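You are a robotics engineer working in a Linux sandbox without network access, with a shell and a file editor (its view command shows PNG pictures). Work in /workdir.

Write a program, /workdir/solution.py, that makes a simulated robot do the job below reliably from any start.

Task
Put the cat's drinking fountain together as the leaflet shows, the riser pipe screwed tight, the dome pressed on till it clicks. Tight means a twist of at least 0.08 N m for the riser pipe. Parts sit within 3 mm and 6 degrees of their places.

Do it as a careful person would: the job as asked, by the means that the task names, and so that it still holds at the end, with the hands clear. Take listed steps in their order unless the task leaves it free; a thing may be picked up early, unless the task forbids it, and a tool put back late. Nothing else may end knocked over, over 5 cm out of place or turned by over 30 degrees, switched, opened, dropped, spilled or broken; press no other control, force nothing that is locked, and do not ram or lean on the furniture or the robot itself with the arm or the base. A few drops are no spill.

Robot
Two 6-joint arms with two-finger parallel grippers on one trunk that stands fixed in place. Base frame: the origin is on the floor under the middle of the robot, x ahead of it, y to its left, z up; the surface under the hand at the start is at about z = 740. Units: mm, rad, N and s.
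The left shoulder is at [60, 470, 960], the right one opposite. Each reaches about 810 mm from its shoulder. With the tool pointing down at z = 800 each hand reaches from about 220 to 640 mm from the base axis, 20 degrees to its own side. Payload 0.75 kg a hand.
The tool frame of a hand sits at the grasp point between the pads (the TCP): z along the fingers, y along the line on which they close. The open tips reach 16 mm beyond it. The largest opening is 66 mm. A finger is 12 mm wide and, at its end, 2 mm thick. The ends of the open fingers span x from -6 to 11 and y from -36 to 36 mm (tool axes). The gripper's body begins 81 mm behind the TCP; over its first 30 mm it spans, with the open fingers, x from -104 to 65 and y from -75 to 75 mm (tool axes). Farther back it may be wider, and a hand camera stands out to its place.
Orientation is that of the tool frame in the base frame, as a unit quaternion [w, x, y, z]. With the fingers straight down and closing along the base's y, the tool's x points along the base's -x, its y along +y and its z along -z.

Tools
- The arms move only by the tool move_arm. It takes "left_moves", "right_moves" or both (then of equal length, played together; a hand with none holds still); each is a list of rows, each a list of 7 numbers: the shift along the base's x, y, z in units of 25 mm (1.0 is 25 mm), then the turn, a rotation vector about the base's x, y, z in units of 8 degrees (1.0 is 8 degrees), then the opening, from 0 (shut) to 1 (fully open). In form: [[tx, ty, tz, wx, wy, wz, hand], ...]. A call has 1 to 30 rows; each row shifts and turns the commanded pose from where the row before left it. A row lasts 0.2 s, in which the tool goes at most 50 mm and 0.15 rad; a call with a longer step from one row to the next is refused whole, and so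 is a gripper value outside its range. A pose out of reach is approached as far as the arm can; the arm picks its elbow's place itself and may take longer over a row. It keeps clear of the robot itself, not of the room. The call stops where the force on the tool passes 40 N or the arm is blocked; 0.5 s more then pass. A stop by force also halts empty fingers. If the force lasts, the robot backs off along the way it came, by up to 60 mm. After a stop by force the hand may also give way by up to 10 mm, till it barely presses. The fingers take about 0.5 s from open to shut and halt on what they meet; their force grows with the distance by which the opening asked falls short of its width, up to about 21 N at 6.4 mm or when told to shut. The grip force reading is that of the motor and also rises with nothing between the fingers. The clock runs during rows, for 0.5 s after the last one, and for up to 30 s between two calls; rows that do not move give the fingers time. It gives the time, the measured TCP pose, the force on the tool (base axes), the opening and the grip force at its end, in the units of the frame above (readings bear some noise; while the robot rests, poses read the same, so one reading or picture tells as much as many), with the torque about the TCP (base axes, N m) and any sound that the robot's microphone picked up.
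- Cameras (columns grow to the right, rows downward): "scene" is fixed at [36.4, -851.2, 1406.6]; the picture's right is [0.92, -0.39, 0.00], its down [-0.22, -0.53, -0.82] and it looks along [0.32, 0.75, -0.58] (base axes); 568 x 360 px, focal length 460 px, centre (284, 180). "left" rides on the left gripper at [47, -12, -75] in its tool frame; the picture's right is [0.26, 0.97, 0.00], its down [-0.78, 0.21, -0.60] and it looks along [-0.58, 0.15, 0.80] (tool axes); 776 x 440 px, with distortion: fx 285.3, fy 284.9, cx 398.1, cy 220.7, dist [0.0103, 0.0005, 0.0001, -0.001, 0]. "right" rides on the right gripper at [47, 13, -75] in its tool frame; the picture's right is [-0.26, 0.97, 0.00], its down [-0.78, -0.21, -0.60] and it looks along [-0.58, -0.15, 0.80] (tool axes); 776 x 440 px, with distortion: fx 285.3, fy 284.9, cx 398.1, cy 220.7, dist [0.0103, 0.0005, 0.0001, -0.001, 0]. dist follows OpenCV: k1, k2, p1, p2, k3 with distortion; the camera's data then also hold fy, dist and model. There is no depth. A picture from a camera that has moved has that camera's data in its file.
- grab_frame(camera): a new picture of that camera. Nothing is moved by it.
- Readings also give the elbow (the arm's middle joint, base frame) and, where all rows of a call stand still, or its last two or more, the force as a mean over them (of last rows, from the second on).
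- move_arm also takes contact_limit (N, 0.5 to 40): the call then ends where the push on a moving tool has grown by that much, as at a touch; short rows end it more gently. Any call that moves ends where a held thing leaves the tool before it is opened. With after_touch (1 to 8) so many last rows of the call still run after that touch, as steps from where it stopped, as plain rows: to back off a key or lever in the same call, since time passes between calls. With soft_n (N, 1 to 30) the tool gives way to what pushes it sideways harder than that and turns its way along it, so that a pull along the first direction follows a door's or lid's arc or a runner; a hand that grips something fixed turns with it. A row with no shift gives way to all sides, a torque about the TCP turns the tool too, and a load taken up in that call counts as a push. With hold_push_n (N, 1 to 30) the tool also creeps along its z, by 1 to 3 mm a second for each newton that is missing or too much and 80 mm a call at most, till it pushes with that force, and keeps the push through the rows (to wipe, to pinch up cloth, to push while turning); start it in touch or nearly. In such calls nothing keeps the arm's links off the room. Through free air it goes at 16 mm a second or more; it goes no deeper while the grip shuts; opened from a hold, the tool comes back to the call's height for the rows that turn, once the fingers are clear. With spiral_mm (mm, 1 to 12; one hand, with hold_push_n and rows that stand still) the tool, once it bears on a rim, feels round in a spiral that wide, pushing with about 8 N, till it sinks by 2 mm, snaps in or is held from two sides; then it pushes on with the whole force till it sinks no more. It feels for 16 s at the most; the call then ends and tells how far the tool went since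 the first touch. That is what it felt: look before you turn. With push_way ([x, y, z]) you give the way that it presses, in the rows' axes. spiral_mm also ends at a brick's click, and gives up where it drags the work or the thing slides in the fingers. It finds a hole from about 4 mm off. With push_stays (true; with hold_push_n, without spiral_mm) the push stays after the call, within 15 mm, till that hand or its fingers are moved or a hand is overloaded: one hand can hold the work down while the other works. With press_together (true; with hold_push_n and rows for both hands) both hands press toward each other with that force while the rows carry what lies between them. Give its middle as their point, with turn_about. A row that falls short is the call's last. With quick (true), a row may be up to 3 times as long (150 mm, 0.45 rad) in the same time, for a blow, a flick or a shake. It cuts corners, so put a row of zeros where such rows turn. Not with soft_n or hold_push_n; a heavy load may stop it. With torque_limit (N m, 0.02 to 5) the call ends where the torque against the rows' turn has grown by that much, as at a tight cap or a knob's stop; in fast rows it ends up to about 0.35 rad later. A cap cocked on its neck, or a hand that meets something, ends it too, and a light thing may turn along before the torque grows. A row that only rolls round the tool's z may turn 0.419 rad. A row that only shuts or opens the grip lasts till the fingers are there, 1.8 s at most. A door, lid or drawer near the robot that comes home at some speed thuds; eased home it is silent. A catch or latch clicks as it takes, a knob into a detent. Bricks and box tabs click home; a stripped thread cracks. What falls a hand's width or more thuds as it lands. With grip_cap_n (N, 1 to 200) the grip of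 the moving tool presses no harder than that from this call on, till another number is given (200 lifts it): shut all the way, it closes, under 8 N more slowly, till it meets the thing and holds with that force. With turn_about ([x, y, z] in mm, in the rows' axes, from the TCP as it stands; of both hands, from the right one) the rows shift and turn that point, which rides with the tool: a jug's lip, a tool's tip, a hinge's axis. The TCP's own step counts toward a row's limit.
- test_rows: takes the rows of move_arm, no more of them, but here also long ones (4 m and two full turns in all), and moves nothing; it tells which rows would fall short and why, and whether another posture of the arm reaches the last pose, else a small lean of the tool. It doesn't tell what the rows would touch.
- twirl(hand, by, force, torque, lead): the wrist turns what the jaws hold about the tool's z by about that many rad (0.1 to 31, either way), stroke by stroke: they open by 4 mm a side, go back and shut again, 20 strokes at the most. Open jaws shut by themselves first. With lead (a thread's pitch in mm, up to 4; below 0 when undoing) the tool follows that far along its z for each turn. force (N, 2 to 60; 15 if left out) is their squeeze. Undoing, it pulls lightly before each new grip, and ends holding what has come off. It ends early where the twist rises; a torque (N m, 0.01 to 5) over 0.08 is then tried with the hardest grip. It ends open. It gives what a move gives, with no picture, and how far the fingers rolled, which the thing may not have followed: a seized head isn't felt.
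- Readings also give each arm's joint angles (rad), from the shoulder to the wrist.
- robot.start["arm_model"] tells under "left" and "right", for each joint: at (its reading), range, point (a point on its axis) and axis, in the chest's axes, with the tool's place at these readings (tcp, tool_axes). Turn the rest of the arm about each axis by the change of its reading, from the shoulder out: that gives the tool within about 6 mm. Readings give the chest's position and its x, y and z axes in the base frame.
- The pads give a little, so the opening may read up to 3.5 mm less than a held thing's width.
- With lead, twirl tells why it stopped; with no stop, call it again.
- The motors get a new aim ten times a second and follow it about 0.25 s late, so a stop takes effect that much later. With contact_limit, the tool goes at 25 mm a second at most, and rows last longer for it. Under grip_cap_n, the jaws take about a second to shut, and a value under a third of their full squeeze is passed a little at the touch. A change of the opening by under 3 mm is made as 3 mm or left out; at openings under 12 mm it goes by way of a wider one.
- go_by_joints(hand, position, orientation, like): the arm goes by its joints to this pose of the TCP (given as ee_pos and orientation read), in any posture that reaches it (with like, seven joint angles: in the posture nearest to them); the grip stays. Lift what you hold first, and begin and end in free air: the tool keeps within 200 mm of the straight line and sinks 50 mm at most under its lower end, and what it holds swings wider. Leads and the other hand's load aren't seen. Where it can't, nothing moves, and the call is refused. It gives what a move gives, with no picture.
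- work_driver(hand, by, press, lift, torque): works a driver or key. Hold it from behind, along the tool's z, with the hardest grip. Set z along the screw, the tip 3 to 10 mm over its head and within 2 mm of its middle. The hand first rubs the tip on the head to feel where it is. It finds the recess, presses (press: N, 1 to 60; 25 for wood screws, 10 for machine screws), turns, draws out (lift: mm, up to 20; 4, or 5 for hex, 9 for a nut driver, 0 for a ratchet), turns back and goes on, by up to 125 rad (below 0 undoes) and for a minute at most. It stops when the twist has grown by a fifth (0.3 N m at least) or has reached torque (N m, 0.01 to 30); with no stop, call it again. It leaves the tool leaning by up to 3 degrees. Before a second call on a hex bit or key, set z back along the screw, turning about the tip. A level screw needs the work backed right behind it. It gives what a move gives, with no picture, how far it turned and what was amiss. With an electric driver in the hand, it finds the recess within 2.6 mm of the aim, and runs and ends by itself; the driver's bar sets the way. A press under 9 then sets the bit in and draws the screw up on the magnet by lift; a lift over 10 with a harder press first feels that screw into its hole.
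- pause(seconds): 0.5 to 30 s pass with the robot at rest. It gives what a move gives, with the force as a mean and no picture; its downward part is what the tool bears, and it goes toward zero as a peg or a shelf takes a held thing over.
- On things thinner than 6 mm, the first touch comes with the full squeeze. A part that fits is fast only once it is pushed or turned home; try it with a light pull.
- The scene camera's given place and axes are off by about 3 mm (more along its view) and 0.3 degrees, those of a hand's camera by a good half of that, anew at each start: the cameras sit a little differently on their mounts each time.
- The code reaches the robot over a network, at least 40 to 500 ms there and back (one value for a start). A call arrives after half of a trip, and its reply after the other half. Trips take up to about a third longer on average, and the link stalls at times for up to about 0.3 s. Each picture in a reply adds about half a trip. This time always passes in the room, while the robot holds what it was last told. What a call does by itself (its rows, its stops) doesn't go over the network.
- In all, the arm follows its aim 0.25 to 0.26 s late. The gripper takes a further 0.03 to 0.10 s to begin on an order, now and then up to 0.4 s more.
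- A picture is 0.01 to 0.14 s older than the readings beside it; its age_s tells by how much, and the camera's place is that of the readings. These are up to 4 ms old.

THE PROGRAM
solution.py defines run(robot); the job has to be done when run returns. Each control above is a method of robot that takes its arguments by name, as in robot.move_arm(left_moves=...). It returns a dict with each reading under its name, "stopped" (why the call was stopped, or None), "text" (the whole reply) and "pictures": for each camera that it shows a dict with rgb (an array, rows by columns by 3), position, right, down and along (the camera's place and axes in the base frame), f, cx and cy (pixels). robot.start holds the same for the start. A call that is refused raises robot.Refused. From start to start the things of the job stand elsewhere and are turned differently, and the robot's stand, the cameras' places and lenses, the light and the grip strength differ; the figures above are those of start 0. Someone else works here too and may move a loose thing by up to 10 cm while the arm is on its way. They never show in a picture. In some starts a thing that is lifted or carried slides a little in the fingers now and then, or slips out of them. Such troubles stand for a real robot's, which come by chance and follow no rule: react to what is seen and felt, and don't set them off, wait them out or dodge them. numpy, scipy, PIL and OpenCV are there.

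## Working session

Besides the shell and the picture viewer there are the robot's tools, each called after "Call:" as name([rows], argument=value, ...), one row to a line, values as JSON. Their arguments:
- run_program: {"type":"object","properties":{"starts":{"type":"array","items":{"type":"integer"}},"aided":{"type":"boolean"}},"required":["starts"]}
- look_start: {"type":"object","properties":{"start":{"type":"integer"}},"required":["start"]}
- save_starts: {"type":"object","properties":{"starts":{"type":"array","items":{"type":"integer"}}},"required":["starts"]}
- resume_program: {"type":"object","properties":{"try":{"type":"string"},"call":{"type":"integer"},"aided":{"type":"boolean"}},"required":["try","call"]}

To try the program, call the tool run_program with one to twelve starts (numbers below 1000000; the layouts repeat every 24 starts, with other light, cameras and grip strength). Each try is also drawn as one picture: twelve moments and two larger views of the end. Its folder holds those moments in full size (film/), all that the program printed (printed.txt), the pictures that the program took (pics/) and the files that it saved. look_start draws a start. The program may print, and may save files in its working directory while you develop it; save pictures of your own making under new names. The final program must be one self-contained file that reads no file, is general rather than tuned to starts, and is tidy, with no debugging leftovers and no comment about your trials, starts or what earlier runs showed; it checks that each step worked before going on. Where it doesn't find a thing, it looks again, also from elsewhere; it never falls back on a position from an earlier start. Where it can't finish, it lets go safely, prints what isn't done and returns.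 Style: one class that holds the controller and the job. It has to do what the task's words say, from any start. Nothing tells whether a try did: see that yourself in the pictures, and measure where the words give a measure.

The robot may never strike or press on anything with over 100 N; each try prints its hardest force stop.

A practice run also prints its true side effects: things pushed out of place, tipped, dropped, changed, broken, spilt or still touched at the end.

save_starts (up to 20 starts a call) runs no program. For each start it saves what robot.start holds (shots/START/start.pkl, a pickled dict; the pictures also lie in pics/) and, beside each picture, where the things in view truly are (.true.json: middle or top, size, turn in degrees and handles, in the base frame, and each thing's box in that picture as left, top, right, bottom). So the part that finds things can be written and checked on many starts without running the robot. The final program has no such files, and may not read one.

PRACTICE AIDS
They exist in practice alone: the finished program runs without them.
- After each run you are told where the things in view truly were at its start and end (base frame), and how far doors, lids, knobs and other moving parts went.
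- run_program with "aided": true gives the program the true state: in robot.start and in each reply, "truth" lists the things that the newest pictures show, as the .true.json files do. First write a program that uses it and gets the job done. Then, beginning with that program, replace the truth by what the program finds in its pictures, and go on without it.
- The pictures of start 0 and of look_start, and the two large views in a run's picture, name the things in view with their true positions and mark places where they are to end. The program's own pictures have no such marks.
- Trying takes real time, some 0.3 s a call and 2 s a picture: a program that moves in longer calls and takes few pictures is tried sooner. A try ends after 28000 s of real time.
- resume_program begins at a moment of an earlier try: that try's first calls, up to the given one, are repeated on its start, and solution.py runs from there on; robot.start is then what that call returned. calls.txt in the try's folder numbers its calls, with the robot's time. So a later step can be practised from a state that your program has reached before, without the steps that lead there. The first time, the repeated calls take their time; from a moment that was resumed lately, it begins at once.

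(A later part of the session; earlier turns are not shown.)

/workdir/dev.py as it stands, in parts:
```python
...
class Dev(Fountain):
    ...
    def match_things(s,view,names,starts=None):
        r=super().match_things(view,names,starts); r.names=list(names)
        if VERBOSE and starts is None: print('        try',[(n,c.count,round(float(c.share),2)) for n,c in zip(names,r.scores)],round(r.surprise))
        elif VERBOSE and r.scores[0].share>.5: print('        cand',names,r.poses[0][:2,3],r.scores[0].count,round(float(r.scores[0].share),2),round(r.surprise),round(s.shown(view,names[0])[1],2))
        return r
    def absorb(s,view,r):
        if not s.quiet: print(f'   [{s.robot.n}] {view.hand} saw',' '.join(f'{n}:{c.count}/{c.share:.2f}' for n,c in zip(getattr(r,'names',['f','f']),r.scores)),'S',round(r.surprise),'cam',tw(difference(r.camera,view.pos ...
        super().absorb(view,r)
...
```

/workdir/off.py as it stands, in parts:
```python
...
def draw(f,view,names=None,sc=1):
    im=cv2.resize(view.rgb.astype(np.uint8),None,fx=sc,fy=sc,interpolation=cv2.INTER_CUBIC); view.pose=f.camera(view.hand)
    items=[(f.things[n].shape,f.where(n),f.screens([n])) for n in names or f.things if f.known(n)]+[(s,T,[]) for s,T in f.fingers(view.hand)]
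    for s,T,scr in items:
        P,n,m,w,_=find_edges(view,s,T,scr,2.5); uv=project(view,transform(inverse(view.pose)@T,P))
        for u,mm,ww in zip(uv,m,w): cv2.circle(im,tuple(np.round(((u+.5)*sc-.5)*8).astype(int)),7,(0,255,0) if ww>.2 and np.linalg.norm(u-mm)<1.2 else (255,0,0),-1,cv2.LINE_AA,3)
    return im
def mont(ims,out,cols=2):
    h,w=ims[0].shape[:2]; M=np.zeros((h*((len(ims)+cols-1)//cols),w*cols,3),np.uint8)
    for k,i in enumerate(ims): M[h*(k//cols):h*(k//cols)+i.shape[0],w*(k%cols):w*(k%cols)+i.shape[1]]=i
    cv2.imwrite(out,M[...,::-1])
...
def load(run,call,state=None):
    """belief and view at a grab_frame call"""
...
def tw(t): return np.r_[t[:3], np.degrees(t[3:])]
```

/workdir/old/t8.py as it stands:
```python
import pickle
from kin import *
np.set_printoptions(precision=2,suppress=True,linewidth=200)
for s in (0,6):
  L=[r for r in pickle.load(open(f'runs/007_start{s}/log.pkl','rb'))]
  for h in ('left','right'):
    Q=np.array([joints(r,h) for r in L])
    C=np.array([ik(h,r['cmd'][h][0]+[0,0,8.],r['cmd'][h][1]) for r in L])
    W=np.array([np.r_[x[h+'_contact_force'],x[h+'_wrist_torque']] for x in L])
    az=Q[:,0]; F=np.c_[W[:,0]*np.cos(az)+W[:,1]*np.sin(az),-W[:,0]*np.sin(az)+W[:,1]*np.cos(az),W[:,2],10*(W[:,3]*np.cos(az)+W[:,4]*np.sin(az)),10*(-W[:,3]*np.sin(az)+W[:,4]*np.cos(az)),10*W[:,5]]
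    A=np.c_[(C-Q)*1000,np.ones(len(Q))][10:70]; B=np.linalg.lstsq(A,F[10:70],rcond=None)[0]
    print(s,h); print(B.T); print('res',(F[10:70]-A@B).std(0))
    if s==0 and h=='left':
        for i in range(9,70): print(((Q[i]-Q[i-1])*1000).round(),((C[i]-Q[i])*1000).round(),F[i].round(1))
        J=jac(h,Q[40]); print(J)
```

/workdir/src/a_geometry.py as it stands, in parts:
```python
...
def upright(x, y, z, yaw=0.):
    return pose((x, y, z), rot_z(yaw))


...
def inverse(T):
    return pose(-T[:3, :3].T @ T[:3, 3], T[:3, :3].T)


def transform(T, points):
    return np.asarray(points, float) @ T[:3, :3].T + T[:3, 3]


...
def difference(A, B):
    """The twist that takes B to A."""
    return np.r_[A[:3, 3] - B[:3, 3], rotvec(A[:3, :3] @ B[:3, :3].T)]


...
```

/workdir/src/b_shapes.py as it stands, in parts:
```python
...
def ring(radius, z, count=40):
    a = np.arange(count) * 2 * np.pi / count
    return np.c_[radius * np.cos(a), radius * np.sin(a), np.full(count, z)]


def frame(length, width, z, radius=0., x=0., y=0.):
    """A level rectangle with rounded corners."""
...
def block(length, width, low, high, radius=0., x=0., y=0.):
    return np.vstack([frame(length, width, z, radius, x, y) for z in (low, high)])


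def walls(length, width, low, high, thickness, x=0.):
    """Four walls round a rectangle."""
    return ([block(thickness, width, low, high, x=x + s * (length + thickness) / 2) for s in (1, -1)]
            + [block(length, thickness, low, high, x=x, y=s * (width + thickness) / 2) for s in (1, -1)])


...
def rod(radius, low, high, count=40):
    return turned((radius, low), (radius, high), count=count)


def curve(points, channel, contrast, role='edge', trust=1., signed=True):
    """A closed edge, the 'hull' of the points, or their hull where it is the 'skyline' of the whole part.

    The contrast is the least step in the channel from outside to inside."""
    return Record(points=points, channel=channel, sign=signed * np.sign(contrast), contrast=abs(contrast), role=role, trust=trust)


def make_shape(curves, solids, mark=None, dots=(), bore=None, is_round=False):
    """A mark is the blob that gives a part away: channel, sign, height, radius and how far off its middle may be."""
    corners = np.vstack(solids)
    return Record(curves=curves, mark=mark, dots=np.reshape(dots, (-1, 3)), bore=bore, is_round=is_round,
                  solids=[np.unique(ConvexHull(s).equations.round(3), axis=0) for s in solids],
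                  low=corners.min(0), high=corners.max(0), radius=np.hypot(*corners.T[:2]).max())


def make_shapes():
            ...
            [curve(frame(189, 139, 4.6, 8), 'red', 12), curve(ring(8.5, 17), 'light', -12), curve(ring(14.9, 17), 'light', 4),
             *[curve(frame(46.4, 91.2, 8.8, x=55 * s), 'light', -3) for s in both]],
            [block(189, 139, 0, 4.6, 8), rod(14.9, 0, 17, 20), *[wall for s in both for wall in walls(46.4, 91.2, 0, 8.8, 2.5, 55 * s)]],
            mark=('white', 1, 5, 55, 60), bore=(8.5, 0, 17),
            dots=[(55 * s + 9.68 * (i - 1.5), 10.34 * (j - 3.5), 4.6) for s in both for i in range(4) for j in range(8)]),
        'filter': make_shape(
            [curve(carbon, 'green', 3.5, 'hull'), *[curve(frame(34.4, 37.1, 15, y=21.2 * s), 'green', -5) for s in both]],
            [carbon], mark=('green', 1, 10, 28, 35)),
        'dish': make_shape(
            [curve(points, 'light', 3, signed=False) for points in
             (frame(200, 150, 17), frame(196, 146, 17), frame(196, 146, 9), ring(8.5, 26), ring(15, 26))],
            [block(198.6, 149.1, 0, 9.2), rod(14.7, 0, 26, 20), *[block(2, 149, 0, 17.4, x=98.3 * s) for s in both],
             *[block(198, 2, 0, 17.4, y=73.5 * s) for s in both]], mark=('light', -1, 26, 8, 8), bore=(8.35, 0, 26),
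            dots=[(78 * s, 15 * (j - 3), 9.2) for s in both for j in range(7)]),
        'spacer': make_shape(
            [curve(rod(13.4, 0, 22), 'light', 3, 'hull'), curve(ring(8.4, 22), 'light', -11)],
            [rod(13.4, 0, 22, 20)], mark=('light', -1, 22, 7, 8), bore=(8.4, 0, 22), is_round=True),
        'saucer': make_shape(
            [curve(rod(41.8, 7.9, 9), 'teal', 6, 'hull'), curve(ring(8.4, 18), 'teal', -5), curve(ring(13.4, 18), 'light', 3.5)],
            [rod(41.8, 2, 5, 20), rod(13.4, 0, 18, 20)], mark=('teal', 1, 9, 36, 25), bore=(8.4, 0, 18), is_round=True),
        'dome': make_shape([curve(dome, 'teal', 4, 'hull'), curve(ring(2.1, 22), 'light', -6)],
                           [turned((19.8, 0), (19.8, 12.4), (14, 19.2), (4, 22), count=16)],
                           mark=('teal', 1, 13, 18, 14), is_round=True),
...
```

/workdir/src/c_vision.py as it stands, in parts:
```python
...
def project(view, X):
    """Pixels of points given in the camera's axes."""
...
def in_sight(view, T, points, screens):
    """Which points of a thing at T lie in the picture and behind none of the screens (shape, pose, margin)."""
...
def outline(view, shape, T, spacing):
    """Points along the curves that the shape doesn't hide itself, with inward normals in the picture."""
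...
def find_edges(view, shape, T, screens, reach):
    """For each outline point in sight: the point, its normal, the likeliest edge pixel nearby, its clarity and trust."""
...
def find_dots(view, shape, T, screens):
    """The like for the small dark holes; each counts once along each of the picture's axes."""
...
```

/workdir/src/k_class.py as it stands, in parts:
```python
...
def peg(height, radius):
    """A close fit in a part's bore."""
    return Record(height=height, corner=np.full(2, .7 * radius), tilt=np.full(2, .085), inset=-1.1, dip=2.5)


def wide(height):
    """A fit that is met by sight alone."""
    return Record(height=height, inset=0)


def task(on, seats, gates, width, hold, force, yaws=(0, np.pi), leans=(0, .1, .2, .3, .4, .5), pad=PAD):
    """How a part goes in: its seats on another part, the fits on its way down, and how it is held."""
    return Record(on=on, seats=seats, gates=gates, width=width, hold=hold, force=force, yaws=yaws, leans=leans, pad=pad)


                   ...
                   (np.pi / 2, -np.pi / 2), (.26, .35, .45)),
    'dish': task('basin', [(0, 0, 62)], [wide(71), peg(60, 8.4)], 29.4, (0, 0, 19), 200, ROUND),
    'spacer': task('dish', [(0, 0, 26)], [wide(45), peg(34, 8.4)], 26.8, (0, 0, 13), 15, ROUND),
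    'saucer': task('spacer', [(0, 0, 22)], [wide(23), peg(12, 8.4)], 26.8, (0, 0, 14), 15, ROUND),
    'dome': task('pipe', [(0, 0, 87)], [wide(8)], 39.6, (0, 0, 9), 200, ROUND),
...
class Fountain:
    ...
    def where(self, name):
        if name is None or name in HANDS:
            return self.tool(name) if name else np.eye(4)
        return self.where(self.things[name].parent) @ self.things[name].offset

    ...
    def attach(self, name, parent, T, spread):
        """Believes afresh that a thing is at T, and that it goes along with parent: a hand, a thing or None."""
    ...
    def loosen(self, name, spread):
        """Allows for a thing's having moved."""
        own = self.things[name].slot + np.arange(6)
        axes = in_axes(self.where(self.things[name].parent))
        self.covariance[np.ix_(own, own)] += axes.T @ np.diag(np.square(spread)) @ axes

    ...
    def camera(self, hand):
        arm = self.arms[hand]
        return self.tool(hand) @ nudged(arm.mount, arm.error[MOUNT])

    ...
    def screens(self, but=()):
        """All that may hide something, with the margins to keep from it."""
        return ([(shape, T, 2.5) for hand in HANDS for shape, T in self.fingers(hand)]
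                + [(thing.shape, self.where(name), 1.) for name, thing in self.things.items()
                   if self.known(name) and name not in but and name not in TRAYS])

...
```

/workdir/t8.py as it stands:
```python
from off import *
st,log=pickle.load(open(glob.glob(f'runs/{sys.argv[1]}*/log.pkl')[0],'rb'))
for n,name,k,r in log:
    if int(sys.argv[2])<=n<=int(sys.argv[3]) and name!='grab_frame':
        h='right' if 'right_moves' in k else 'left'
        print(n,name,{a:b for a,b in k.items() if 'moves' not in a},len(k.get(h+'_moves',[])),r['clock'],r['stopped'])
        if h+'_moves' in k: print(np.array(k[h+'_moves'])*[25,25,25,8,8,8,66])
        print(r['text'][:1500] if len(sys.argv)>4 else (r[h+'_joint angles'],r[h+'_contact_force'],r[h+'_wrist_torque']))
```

View /workdir/pics/b.png

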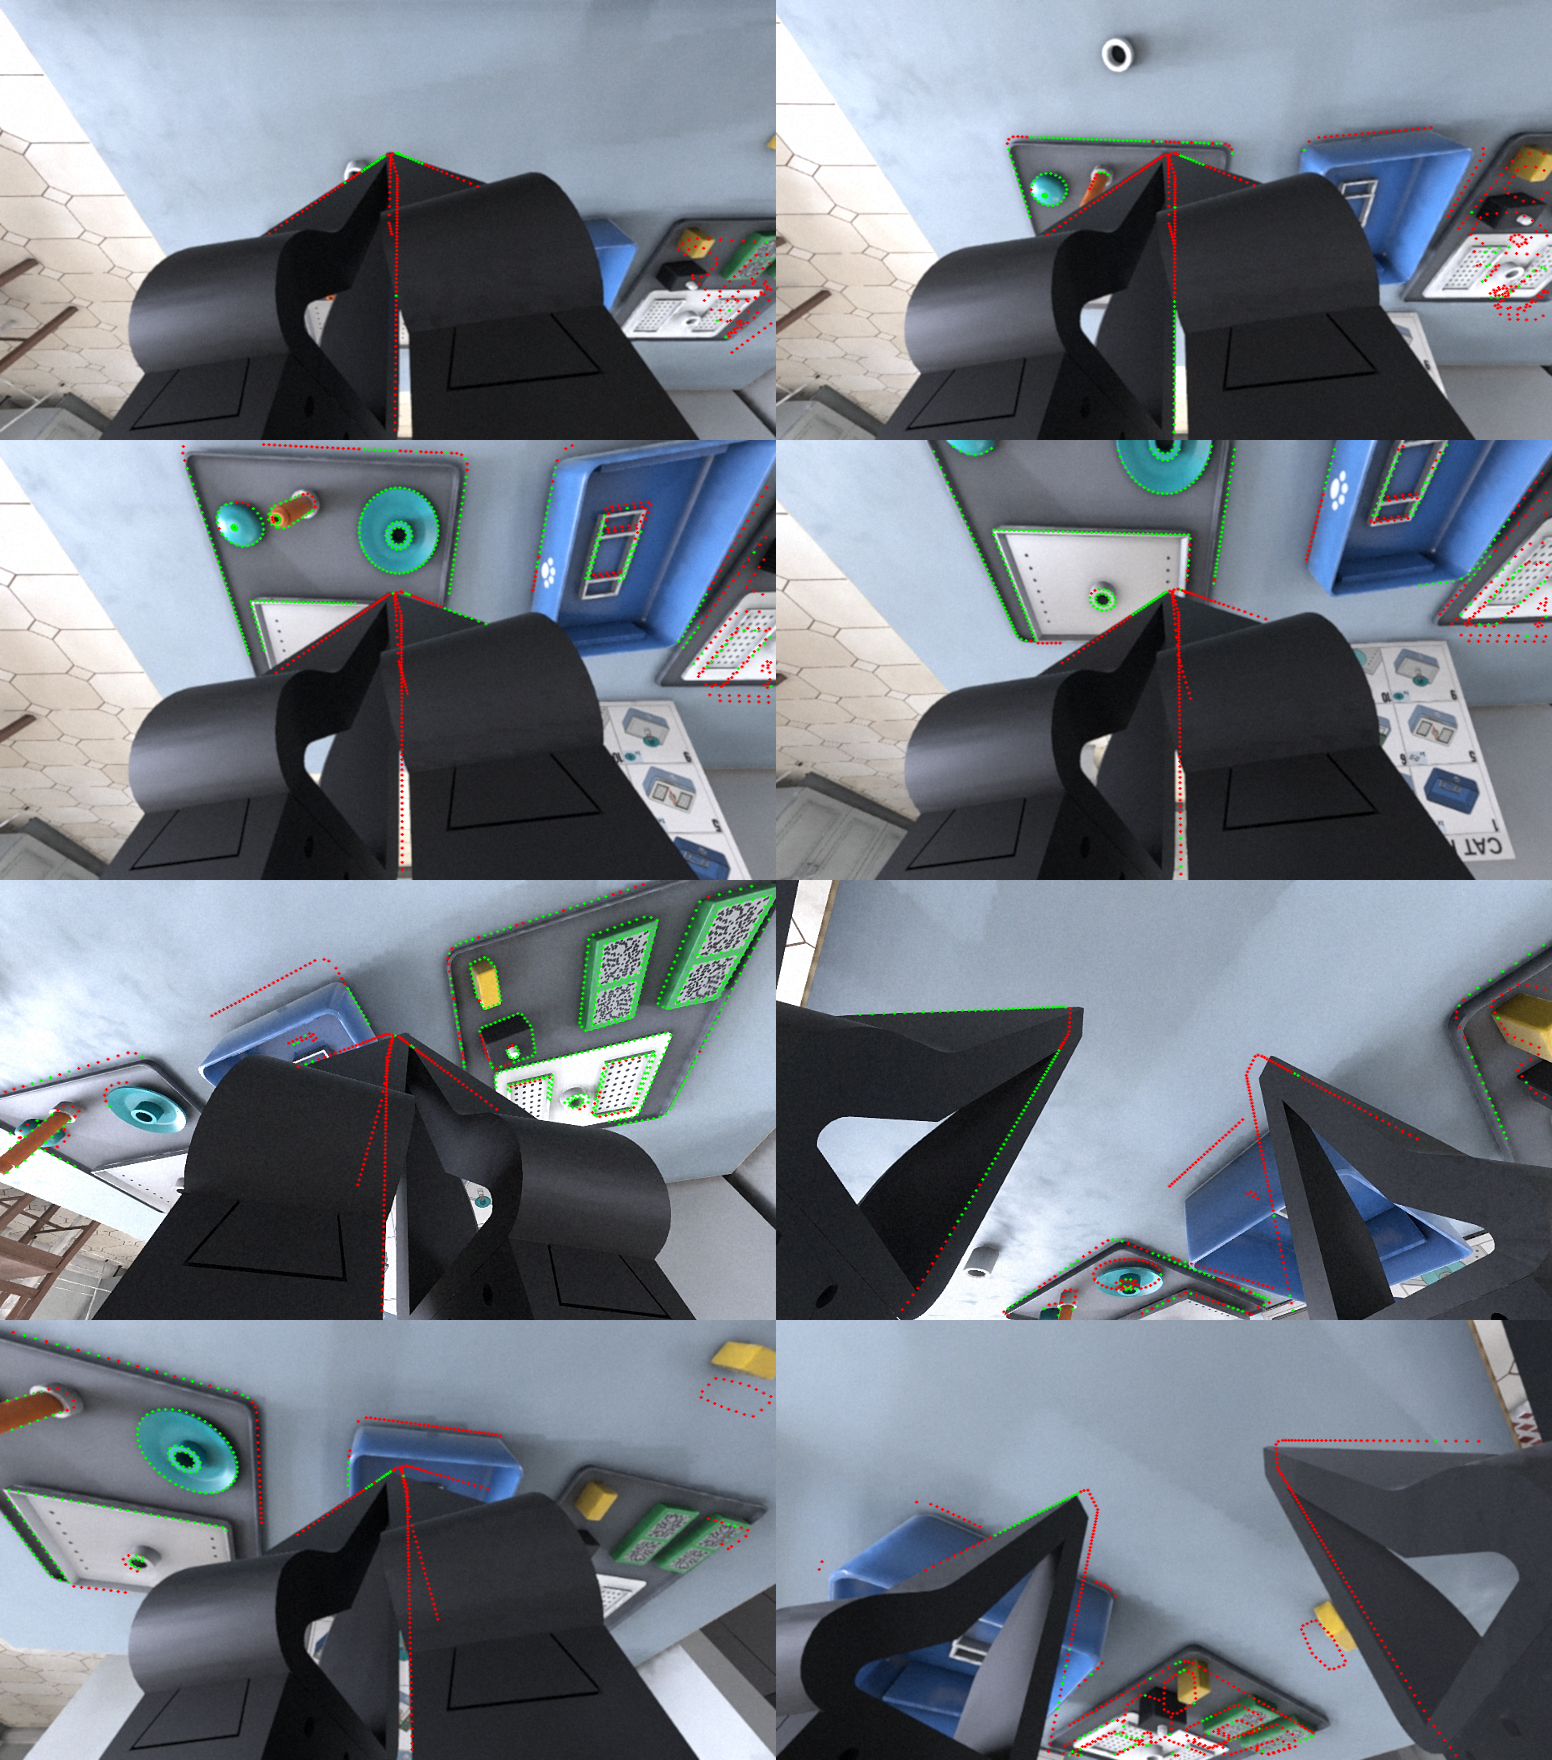

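```bash
cd /workdir; cat > t10.py <<'E'
from off import *
import off
def dish(p):
    L,W,t,h,fl,dx,sp,R,r,H=p
    return make_shape([curve(points, 'light', 3, signed=False) for points in (frame(L, W, h), frame(L-2*t, W-2*t, h), frame(L-2*t, W-2*t, fl), ring(r, H), ring(R, H))],
            [block(L, W, 0, fl), rod(R, 0, H, 20), *walls(L-2*t,W-2*t,0,h,t)], mark=('light', -1, 26, 8, 8), bore=(r, 0, H),
            dots=[(dx * s, sp * (j - 3), fl) for s in (1,-1) for j in range(7)])
cases=[]
for call,state in ((294,289),(296,289),(301,301),(303,301),(307,307)):
    f,v=load('026',call,state)
    if call<300: f.loosen('dish',[3,3,1,0,0,.03])
    elif call<305: f.attach('dish','right',f.where('dish'),[1,1,1,.02,.02,.02])
    else: f.attach('dish',None,f.where('basin')@upright(0,0,56),[2,2,2,.01,.01,.02])
    cases.append((f,v))
def resid(p,show=False,reach=2.5):
    s=dish(p); out=[]; ims=[]
    for f,v in cases:
        f.things['dish'].shape=s
        r=f.match_things(v,['dish']); T=r.poses[0]; cam=v.pose; v.pose=r.camera
        scr=[(a,r.camera@inverse(cam)@b,c) for a,b,c in f.screens(['dish'])]
        P,n,c=outline(v,s,T,4.); seen=in_sight(v,T,P,scr); c=c[seen]
        P,n,m,w,_=find_edges(v,s,T,scr,reach); X=transform(inverse(v.pose)@T,P); e=((m-project(v,X))*n).sum(1)
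        D=find_dots(v,s,T,scr); ed=((D[2]-project(v,transform(inverse(v.pose)@T,D[0])))*D[1]).sum(1)
        if show:
            print(r.scores,round(r.surprise,1),tw(difference(T,f.where('dish'))),'dots',ed)
            for k in np.unique(c):
                if ((c==k)&(w>.2)).any(): print('  ',k,(c==k).sum(),(w[c==k]>.2).sum(),np.round(np.percentile(e[(c==k)&(w>.2)],[10,50,90]),2).tolist())
        out.append(np.r_[np.where(w>.2,np.minimum(e**2,1.5),1.5),3*np.minimum(ed**2,1.5)].mean()); v.pose=cam
    return np.mean(out)
p=np.array([200,150,2,17,8,79,15,14.7,8.4,26.])
print(resid(p,True,5))
if len(sys.argv)>1:
  best=resid(p)
  for step in (1,.5,.25):
    for it in range(2):
      for k in range(9):
        for sg in (1,-1):
            q=p.copy(); q[k]+=sg*step*(.3 if k in(2,6,7,8) else 1); c=resid(q)
            if c<best: best,p=c,q; break
      print(step,best,p.round(2).tolist(),flush=True)
  resid(p,True)
E
OMP_NUM_THREADS=1 python t10.py 1
```

```text
[namespace(count=401, share=np.float64(0.6259351620947631))] 0.7 [-0.6  0.4  0.1  0.1  0.1  0.1] dots [-1.   1.  -0.7  1.  -0.4  0.9 -0.1  0.9  0.4  0.6]
   0 104 104 [-0.42, -0.11, 0.14]
   1 105 98 [-2.78, -1.82, 0.41]
   2 109 80 [1.21, 3.6, 5.04]
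   3 27 27 [-1.19, -0.72, -0.0]
   4 47 47 [-1.61, -0.56, 0.19]
[namespace(count=346, share=np.float64(0.6473988439306358))] 1.8 [-0.1  0.5  0.5  0.2  0.   0.1] dots [-0.8  1.1 -0.5  1.1 -0.1  1.   0.2  0.8]
   0 78 78 [-0.29, 0.01, 4.61]
   1 80 80 [-2.32, 0.12, 0.47]
   2 84 42 [1.21, 4.37, 4.85]
   3 35 35 [-1.15, -0.8, -0.17]
   4 61 60 [-1.67, -0.22, 0.39]
[namespace(count=276, share=np.float64(0.6304347826086957))] 0.4 [ 0.5  0.3  0.2  0.1 -0.  -0.1] dots [-0.5  1.4 -0.1  1.3  0.2  1.3]
   0 56 52 [-0.42, -0.02, 4.93]
   1 58 55 [-1.98, 0.25, 0.48]
   2 64 28 [-0.28, 3.86, 4.21]
   3 39 38 [-2.28, -1.14, 0.04]
   4 53 45 [-1.82, 0.01, 0.38]
[namespace(count=274, share=np.float64(0.5693430656934306))] 0.6 [0.6 0.3 0.2 0.2 0.1 0. ] dots [-0.8  1.3 -0.4  1.1 -0.   1.1]
   0 56 56 [-0.46, 1.86, 4.88]
   1 58 58 [-0.33, 0.19, 0.58]
   2 64 28 [1.83, 4.66, 4.84]
   3 39 39 [-1.66, -0.01, 0.95]
   4 53 45 [-2.48, -0.43, 0.27]
[namespace(count=292, share=np.float64(0.702054794520548))] 1.2 [-0.2  0.5 -0.3 -0.   0.5  0.7] dots []
   0 112 112 [0.12, 1.92, 2.62]
   1 110 110 [-1.18, -0.3, 0.37]
   2 79 79 [-4.42, -3.59, 4.18]
   3 2 2 [-0.14, -0.14, -0.13]
   4 19 19 [-1.41, -0.09, 1.03]
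0.8671612357614871
1 0.6850287106908841 [199.0, 150.0, 2.3, 17.0, 8.0, 79.0, 15.3, 14.7, 8.7, 26.0]
1 0.6850287106908841 [199.0, 150.0, 2.3, 17.0, 8.0, 79.0, 15.3, 14.7, 8.7, 26.0]
0.5 0.6740021853649631 [199.0, 150.0, 2.15, 17.0, 8.0, 79.0, 15.45, 14.7, 8.7, 26.0]
0.5 0.6740021853649631 [199.0, 150.0, 2.15, 17.0, 8.0, 79.0, 15.45, 14.7, 8.7, 26.0]
0.25 0.6739632454051006 [199.0, 150.0, 2.15, 17.0, 8.0, 79.0, 15.45, 14.77, 8.7, 26.0]
0.25 0.6706426640476052 [199.0, 150.0, 2.15, 17.0, 8.0, 79.25, 15.45, 14.77, 8.7, 26.0]
[namespace(count=405, share=np.float64(0.6641975308641975))] 2.0 [-0.5  0.4  0.1  0.2  0.1  0.3] dots [ 0.2 -0.1  0.   0.  -0.2  0.2 -0.5  0.5 -0.7  0.6]
   0 104 104 [-0.47, -0.11, 0.14]
   1 106 86 [-2.58, 0.07, 0.26]
   2 109 34 [-0.53, 0.98, 2.0]
   3 28 28 [-0.42, -0.03, 0.62]
   4 48 48 [-1.3, -0.29, 0.44]
[namespace(count=347, share=np.float64(0.654178674351585))] 2.9 [-0.1  0.6  0.5  0.3  0.   0.2] dots [ 0.5 -0.1  0.2  0.1 -0.1  0.3 -0.4  0.4]
   0 78 74 [-0.4, 0.0, 0.35]
   1 80 73 [-2.37, -0.09, 0.29]
   2 84 23 [-1.26, 0.63, 2.07]
   3 36 36 [-0.36, 0.04, 0.67]
   4 61 59 [-1.38, 0.01, 0.56]
[namespace(count=276, share=np.float64(0.6485507246376812))] 0.4 [ 0.4  0.4  0.1  0.3 -0.1  0.2] dots [ 0.3  0.2  0.1  0.4 -0.2  0.7]
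   0 56 50 [-0.28, -0.04, 0.74]
   1 57 53 [-0.82, 0.03, 0.33]
   2 64 16 [-1.92, -1.33, 1.09]
   3 41 40 [-1.54, -0.1, 0.83]
   4 51 44 [-1.47, 0.27, 0.82]
[namespace(count=279, share=np.float64(0.6093189964157706))] 0.7 [ 0.5  0.5  0.2  0.3 -0.1  0.2] dots [ 0.2 -0.1  0.   0.1 -0.3  0.3]
   0 56 47 [-0.17, 0.12, 2.07]
   1 58 58 [-0.44, 0.02, 0.31]
   2 64 6 [-0.31, 1.03, 1.9]
   3 41 41 [-0.81, -0.01, 1.47]
   4 52 44 [-1.88, -0.09, 0.76]
[namespace(count=354, share=np.float64(0.7288135593220338))] 1.6 [-0.3  0.3  0.5  0.1  0.6  0.7] dots [-0.5 -0.2 -0.6 -0.2]
   0 112 112 [-0.44, 1.18, 2.53]
   1 110 110 [-0.95, -0.31, 0.26]
   2 109 87 [-0.39, 0.5, 1.47]
   3 4 4 [-0.09, 0.26, 0.67]
   4 20 18 [-1.0, -0.02, 1.05]
```

```bash
cd /workdir; cat >> t10.py <<'E'
ims=[]
for f,v in cases[3:]:
    f.things['dish'].shape=dish(p); r=f.match_things(v,['dish']); f.absorb(v,r); ims.append(draw(f,v,['dish'],2))
mont(ims,'pics/b.png',1)
E
OMP_NUM_THREADS=1 python t10.py >/dev/null
```

```text
(no output)
```

View /workdir/pics/b.png

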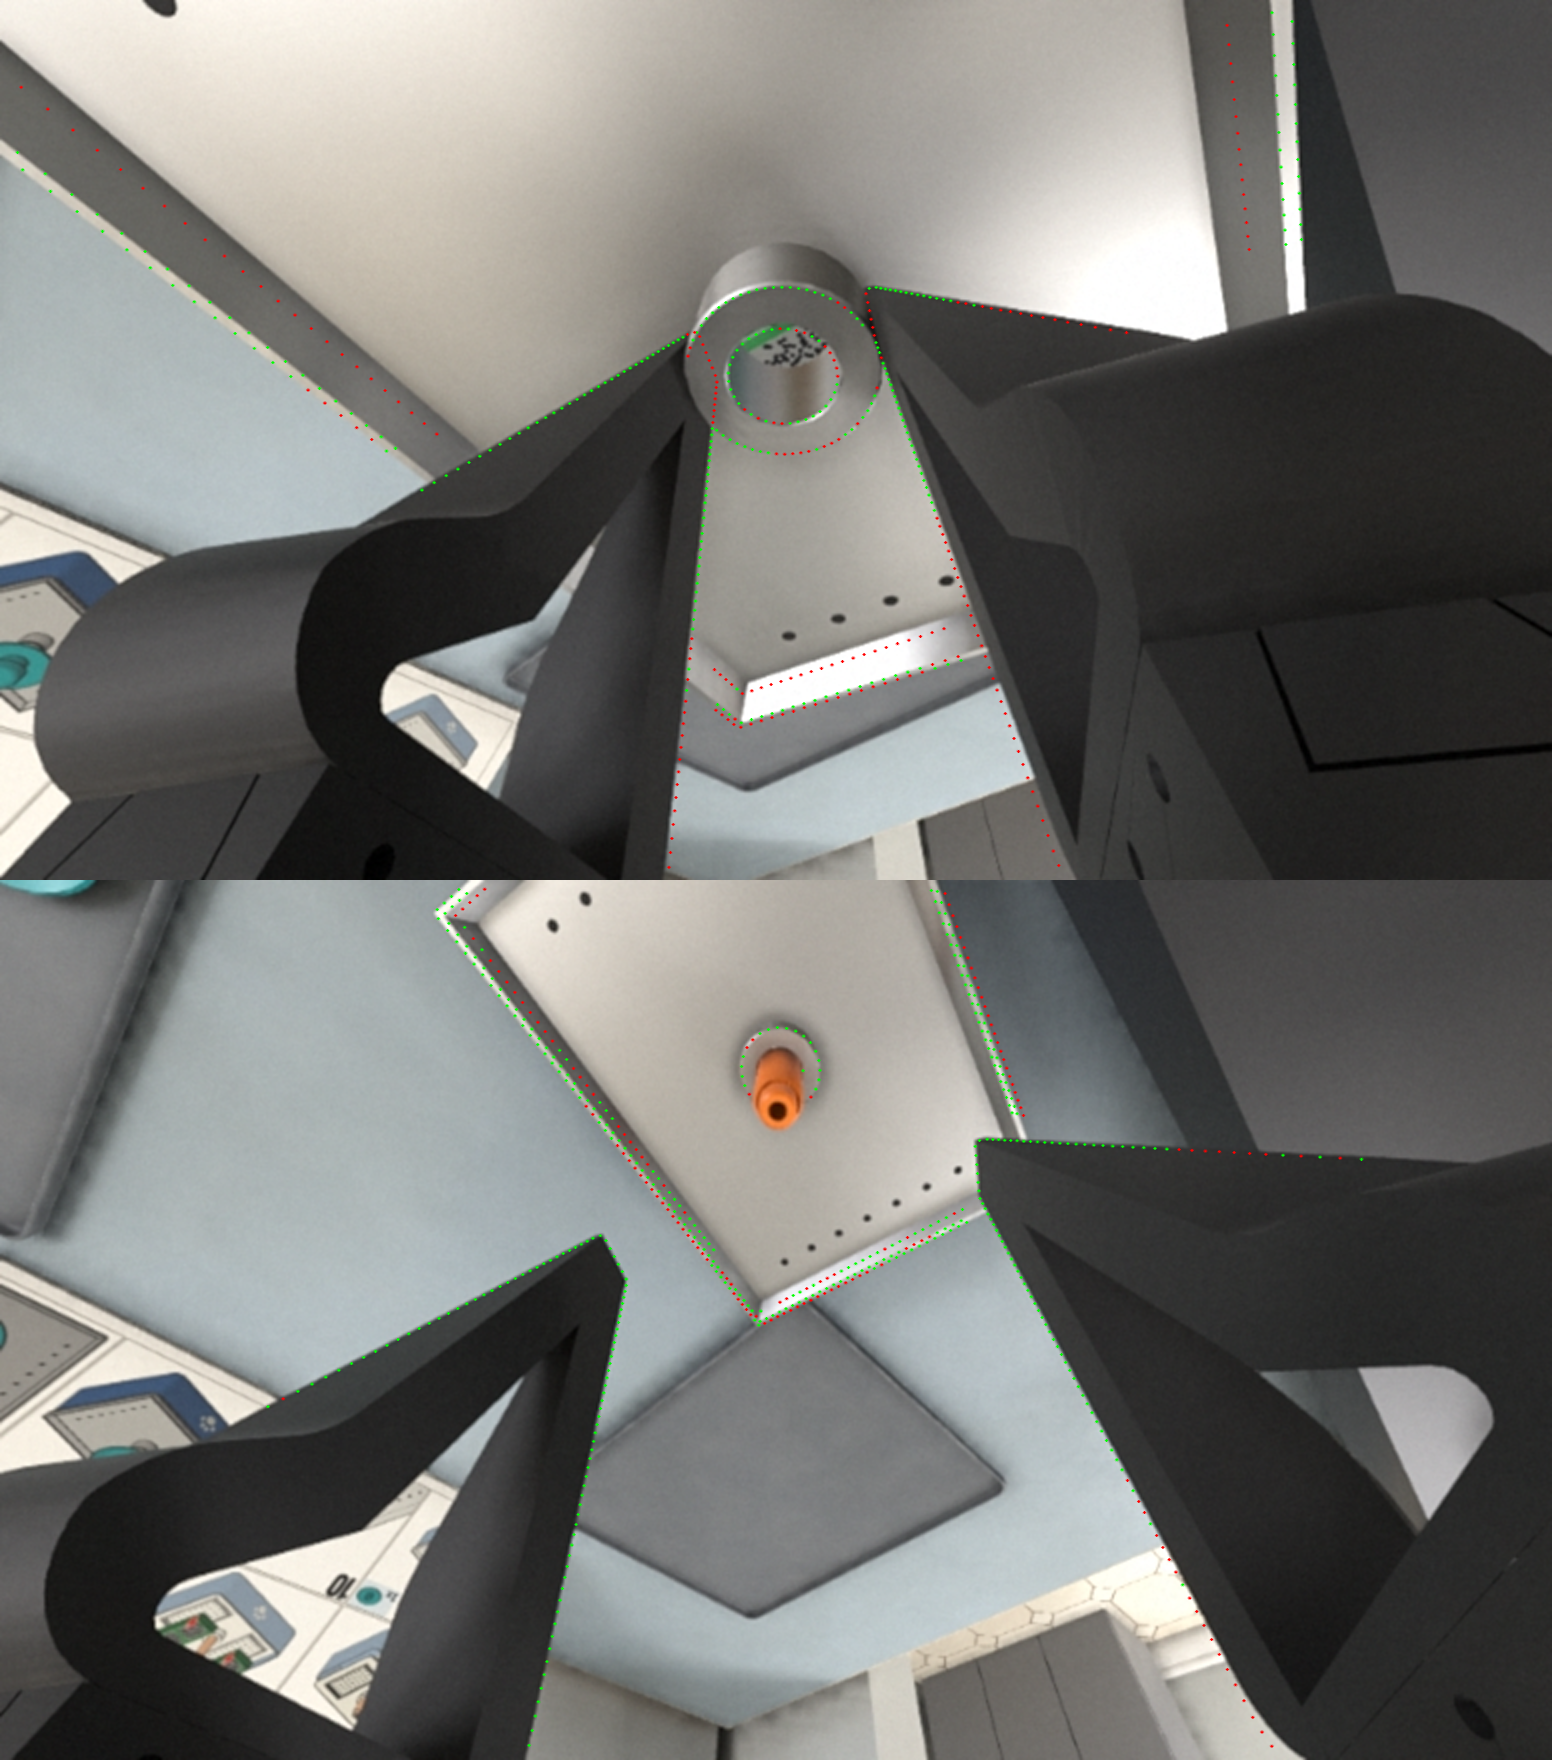

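```bash
cd /workdir; sed -i 's/L,W,t,h,fl,dx,sp,R,r,H=p/L,W,t,h,fl,dx,sp,R,r,ins,H=p/; s/frame(L-2\*t, W-2\*t, fl), ring/frame(L-2*ins, W-2*ins, fl), ring/; s/^p=np.array.*/p=np.array([199,150,2.1,17,9,78.2,15.1,14.7,8.7,8,26.])/; s/for k in range(9)/for k in range(10)/; s/print(resid(p,True,5))/print(resid(p,True,6))/' t10.py; OMP_NUM_THREADS=1 python t10.py 1
```

```text
[namespace(count=408, share=np.float64(0.7671568627450981))] 5.2 [-0.5  0.4  0.2  0.4  0.   0.2] dots [-0.2 -0.2 -0.2 -0.1 -0.1 -0.  -0.1  0.1  0.   0.1]
   0 104 104 [-0.25, 0.1, 0.67]
   1 105 101 [-3.15, -1.8, 0.49]
   2 113 113 [-1.61, -0.57, -0.15]
   3 28 28 [-0.37, -0.04, 0.65]
   4 48 48 [-1.4, -0.41, 0.38]
[namespace(count=352, share=np.float64(0.6903409090909091))] 4.7 [-0.1  0.6  0.5  0.3 -0.   0.2] dots [-0.2 -0.1 -0.1 -0.1 -0.1  0.  -0.1  0.1]
   0 78 78 [-0.17, 0.61, 4.7]
   1 80 80 [-2.3, -0.08, 0.48]
   2 89 89 [-2.79, -1.57, -0.47]
   3 36 36 [-0.29, 0.03, 0.64]
   4 61 61 [-1.68, -0.26, 0.36]
[namespace(count=283, share=np.float64(0.7243816254416962))] 0.5 [ 0.4  0.4  0.2  0.3 -0.1  0.1] dots [ 0.  -0.2  0.1 -0.1  0.   0.1]
   0 56 52 [-0.19, 1.6, 5.04]
   1 58 54 [-1.9, 0.12, 0.53]
   2 69 69 [-3.49, -1.68, -0.61]
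   3 41 40 [-1.51, -0.08, 0.67]
   4 53 46 [-1.71, 0.19, 0.66]
[namespace(count=283, share=np.float64(0.6855123674911661))] 0.6 [ 0.6  0.4  0.2  0.3 -0.1  0.1] dots [-0.  -0.3  0.  -0.3 -0.  -0.1]
   0 56 56 [-0.27, 2.22, 5.13]
   1 58 58 [-0.25, 0.15, 0.69]
   2 69 69 [-3.36, -1.56, -0.04]
   3 41 41 [-0.65, 0.67, 2.55]
   4 53 45 [-2.46, -0.27, 0.38]
[namespace(count=350, share=np.float64(0.8914285714285715))] 1.2 [ 0.7  0.5 -1.3  0.2 -0.3  0.5] dots []
   0 112 112 [-0.17, 1.12, 3.1]
   1 111 111 [-2.76, 0.42, 0.76]
   2 107 107 [-1.12, -0.71, 0.5]
   4 20 20 [-1.09, -0.33, 0.3]
0.7240692884037249
1 0.4080459355128684 [200.0, 150.0, 2.4, 16.0, 9.0, 78.2, 15.1, 14.7, 8.7, 8.0, 26.0]
1 0.4080459355128684 [200.0, 150.0, 2.4, 16.0, 9.0, 78.2, 15.1, 14.7, 8.7, 8.0, 26.0]
0.5 0.3910741462993199 [200.5, 150.5, 2.25, 16.0, 9.0, 78.2, 15.1, 14.85, 8.7, 8.0, 26.0]
0.5 0.38767483568885497 [201.0, 150.5, 2.25, 16.0, 9.0, 78.2, 14.95, 14.85, 8.7, 8.0, 26.0]
0.25 0.386278655638693 [201.0, 150.5, 2.25, 16.0, 9.0, 78.2, 15.02, 14.85, 8.7, 8.0, 26.0]
0.25 0.3854575407888553 [201.0, 150.5, 2.25, 16.0, 9.0, 78.45, 15.1, 14.85, 8.7, 8.0, 26.0]
[namespace(count=408, share=np.float64(0.8823529411764706))] 0.7 [-0.7  0.1  0.6  0.1 -0.   0.1] dots [-0.1 -0.  -0.1  0.1 -0.   0.1 -0.1  0.3  0.1  0.2]
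   0 104 104 [-0.46, -0.05, 0.26]
   1 106 85 [-2.44, 0.04, 0.2]
   2 112 110 [-0.23, -0.01, 0.22]
   3 28 28 [-0.3, 0.09, 0.52]
   4 48 48 [-0.88, 0.2, 0.78]
[namespace(count=353, share=np.float64(0.8696883852691218))] 1.6 [-0.3  0.3  1.   0.1 -0.1  0. ] dots [ 0.2 -0.4  0.2 -0.3  0.1 -0.2  0.  -0.2]
   0 78 75 [-0.64, 0.1, 0.53]
   1 80 67 [-2.42, -0.15, 0.12]
   2 89 81 [-0.76, 0.0, 0.28]
   3 36 36 [-0.23, 0.19, 0.98]
   4 62 61 [-0.76, 0.57, 1.13]
[namespace(count=282, share=np.float64(0.8333333333333334))] 0.7 [ 0.2  0.2  0.8 -0.  -0.3 -0.1] dots [-0.  -0.5 -0.  -0.4 -0.2 -0.2]
   0 56 50 [-0.65, -0.09, 0.85]
   1 58 54 [-0.65, -0.23, 0.17]
   2 69 67 [-0.53, 0.3, 0.39]
   3 41 39 [-2.14, -0.47, 0.93]
   4 52 44 [-1.33, 0.15, 1.06]
[namespace(count=281, share=np.float64(0.800711743772242))] 0.8 [ 0.3  0.2  0.8 -0.3 -0.  -0.2] dots [0.4 0.1 0.4 0.1 0.4 0.1]
   0 56 50 [-0.3, 0.28, 0.64]
   1 57 55 [-1.95, -0.38, 0.33]
   2 69 67 [-0.67, 0.03, 0.38]
   3 41 40 [-0.67, 0.07, 1.74]
   4 52 43 [-2.01, -0.05, 1.21]
[namespace(count=348, share=np.float64(0.896551724137931))] 1.2 [ 0.8  0.6 -1.5  0.1 -0.2  0.6] dots [-0.1  0.1]
   0 111 111 [-0.2, 0.21, 2.42]
   1 111 111 [-0.77, 0.29, 0.46]
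   2 106 101 [-0.51, -0.29, 0.18]
   4 20 19 [-0.98, -0.35, 0.26]
```

View /workdir/pics/b.png

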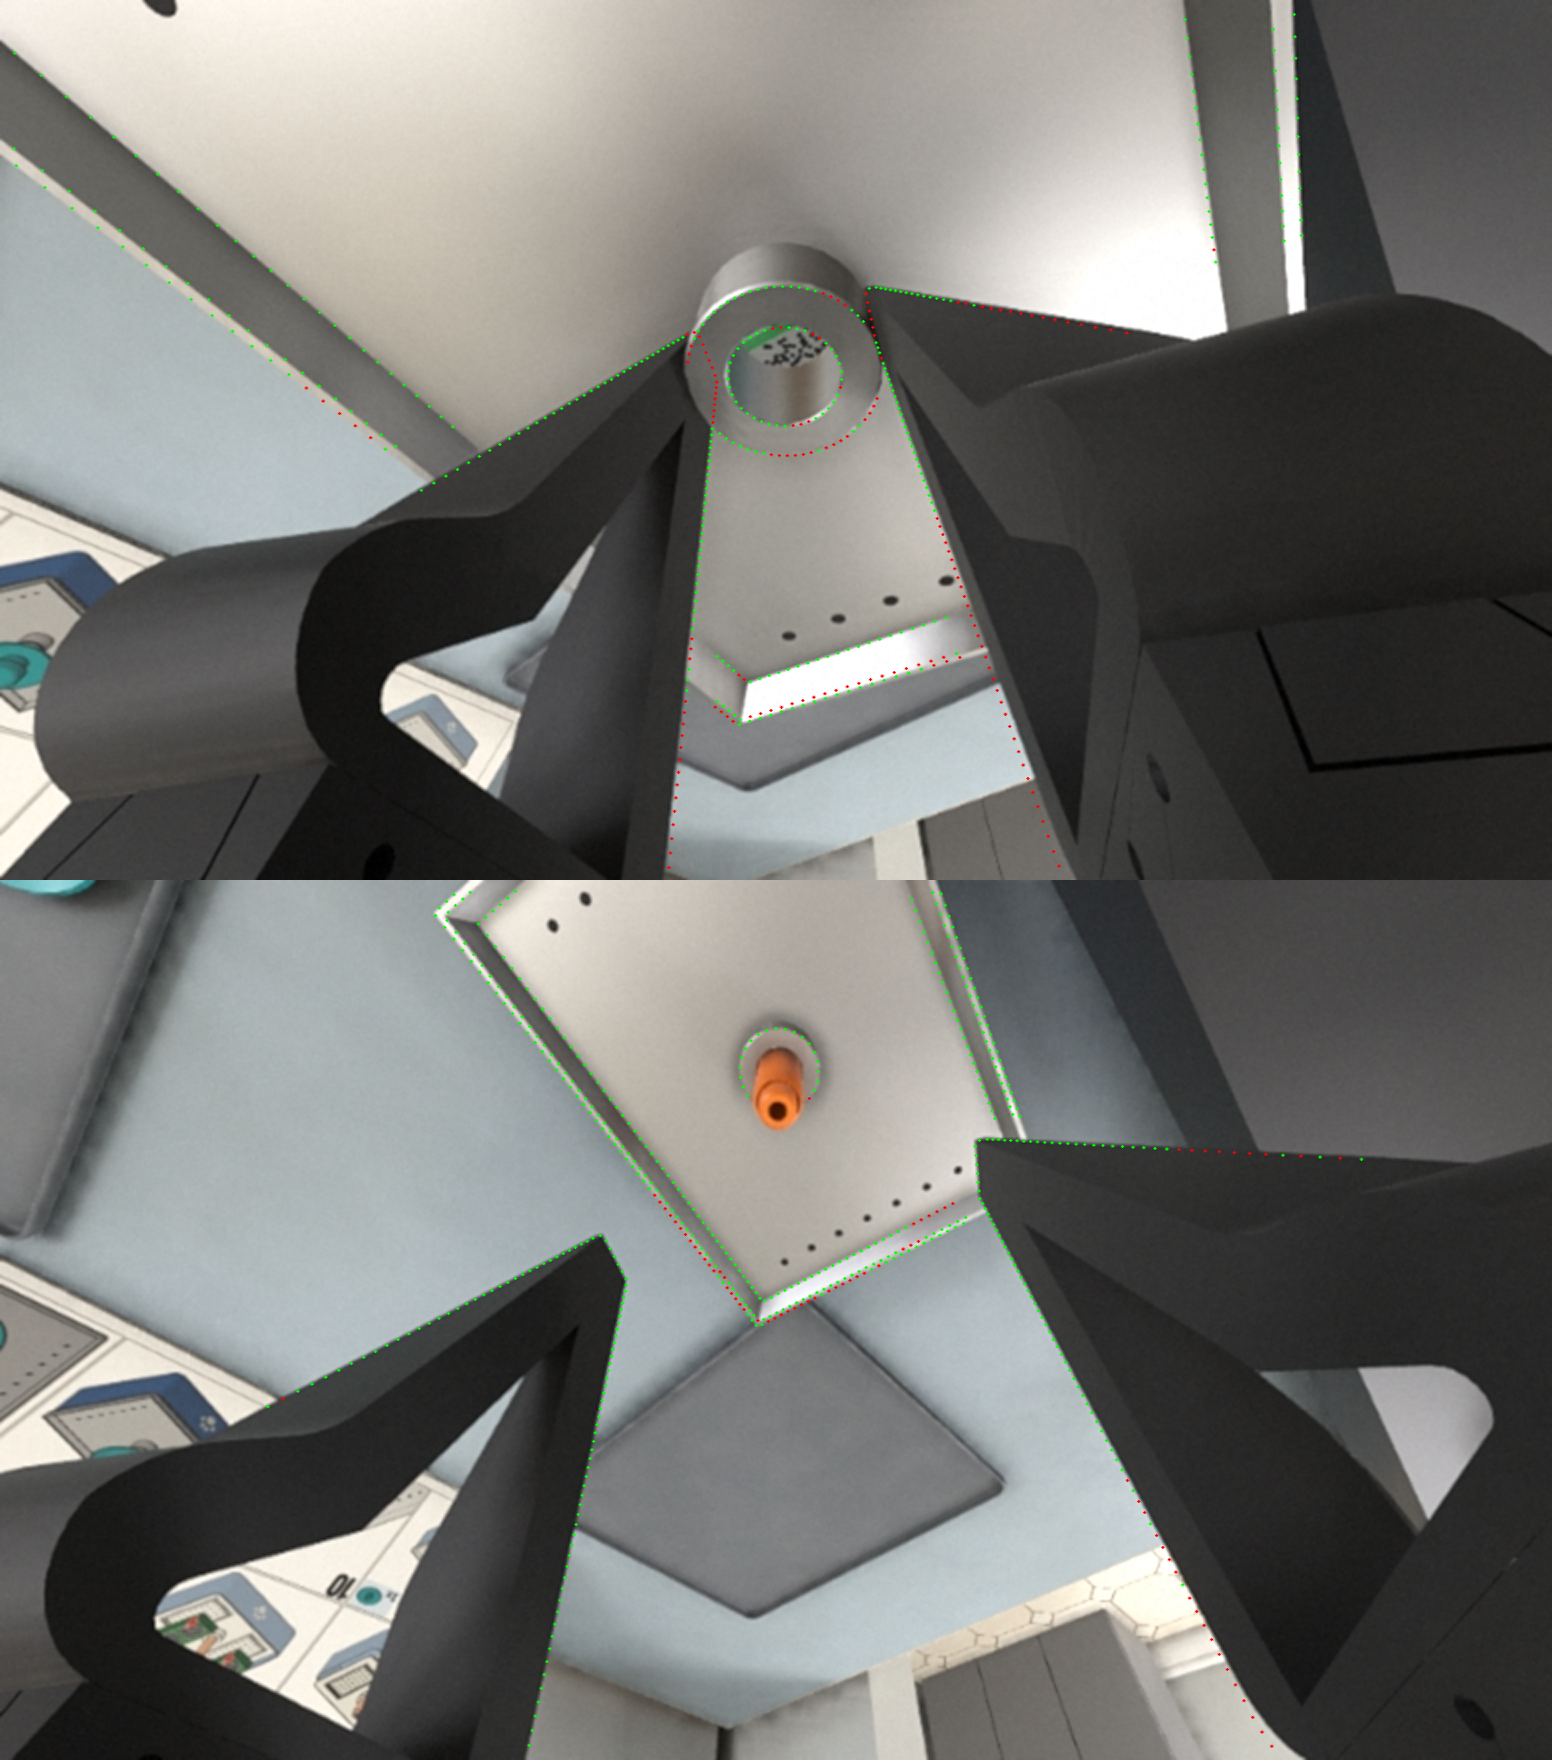

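```bash
cd /workdir; python - <<'E'
p='src/b_shapes.py'; s=open(p).read()
a=s.index("        'dish': make_shape("); b=s.index("        'spacer': make_shape(")
s=s[:a]+'''        'dish': make_shape(
            [curve(points, 'light', 3, signed=False) for points in
             (frame(200.2, 150.2, 16.2), frame(195.7, 145.7, 16.2), frame(184.3, 134.2, 9.1), ring(8.65, 26), ring(14.8, 26))],
            [block(192, 142, 0, 9), rod(14.8, 0, 26, 20), *walls(195.7, 145.7, 6, 16.2, 2.2)],
            mark=('light', -1, 26, 8, 8), bore=(8.5, 0, 26), dots=[(78 * s, 15 * (j - 3), 9.1) for s in both for j in range(7)]),
'''+s[b:]
open(p,'w').write(s)
p='src/k_class.py'; s=open(p).read()
s=s.replace("task('basin', [(0, 0, 62)], [wide(71), peg(60, 8.4)]","task('basin', [(0, 0, 56)], [wide(77), peg(66, 8.5), wide(6)]")
s=s.replace("[wide(45), peg(34, 8.4)]","[wide(51), peg(40, 8.4)]").replace("[wide(23), peg(12, 8.4)]","[wide(29), peg(18, 8.4)]")
open(p,'w').write(s)
E
cat t9.py; python t8.py 026 297 306 | cut -c1-150 | grep -v '^ \[' 
```

```text
from off import *
st,log=pickle.load(open(glob.glob(f'runs/{sys.argv[1]}*/log.pkl')[0],'rb'))
def faim(hand,reply):
    q = np.array(reply[hand + '_joint angles'])[[0, 1, 3, 4, 5, 6]] * JOINT_SIGNS[hand]
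    _, axes, points = chain(hand, q)
    torque = (np.cross(axes, points[3] - points) @ reply[hand + '_contact_force'] / 1000 + axes @ reply[hand + '_wrist_torque'])
    return q,forward(hand, q - SAG * weight_torque(hand, q) - COMPLIANCE * torque)
aim={h:faim(h,st)[1] for h in HANDS}
for n,name,k,r in log:
    for h in HANDS:
        if h+'_moves' in k:
            for row in k[h+'_moves']: aim[h]=nudged(aim[h],np.r_[np.array(row[:3])*25,np.radians(row[3:6])*8])
            q,A=faim(h,r); d=difference(A,aim[h]); e=difference(aim[h],forward(h,q))
            if int(sys.argv[2])<=n<=int(sys.argv[3]): print(n,h,len(k[h+'_moves']),'force-book',np.r_[d[:3],np.degrees(d[3:])],'book-meas',np.r_[e[:3],np.degrees(e[3:])],r[h+'_finger_gap'],r['stopped'] or '')
297 move_arm {} 6 529.9 None
[[ 0.7  0.7  0.9  0.  -0.  -0.2 45.4]
([0.19, 0.963, 0.0, 0.99, -0.019, 1.23, -1.073], [-1.6, 0.0, 2.6], [-0.08, 0.01, -0.04])
298 move_arm {'grip_cap_n': 200} 1 531.3 None
[[0. 0. 0. 0. 0. 0. 0.]]
([0.19, 0.963, 0.0, 0.995, -0.019, 1.223, -1.073], [3.8, 1.4, 4.1], [0.0, 0.19, 0.01])
299 move_arm {} 7 533.3 None
[[ 8.4  3.6 16.1  0.5 -1.8  0.   0. ]
([0.19, 0.941, 0.0, 0.97, -0.017, 1.283, -1.073], [2.5, 0.4, -6.3], [-0.05, -0.07, -0.03])
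300 move_arm {} 6 535.1 None
[[-0.5  0.2 -6.5 -0.1  0.8 -0.1  0. ]
([0.19, 0.923, 0.0, 0.925, -0.016, 1.367, -1.073], [0.5, 0.9, -5.8], [-0.01, -0.04, -0.05])
302 move_arm {} 25 541.7 None
[[ -5.5   2.8 -13.6  -0.4   1.7  -0.1   0. ]
([1.072, 0.572, 0.0, 1.23, -0.005, 1.386, 0.021], [-0.7, -0.3, 0.4], [-0.11, -0.04, 0.02])
304 move_arm {'grip_cap_n': 200} 1 544.0 None
[[ 0.   0.   0.   0.   0.   0.  36.4]]
([1.072, 0.572, 0.0, 1.23, -0.005, 1.386, 0.021], [-0.2, -2.6, 0.7], [-0.01, -0.03, 0.03])
305 move_arm {} 7 546.0 None
[[ 0.9  2.3  8.4  1.1 -0.3 -0.4 36.4]
([1.072, 0.552, 0.0, 1.138, -0.002, 1.51, 0.021], [0.8, -0.7, -4.5], [0.01, -0.08, 0.09])
306 move_arm {} 4 547.3 None
[[-0.6 -0.1 -2.8 -0.2  0.2  0.2 66. ]
([1.072, 0.546, 0.0, 1.07, 0.0, 1.59, 0.026], [-0.3, 1.1, -3.4], [0.01, -0.12, -0.05])
```

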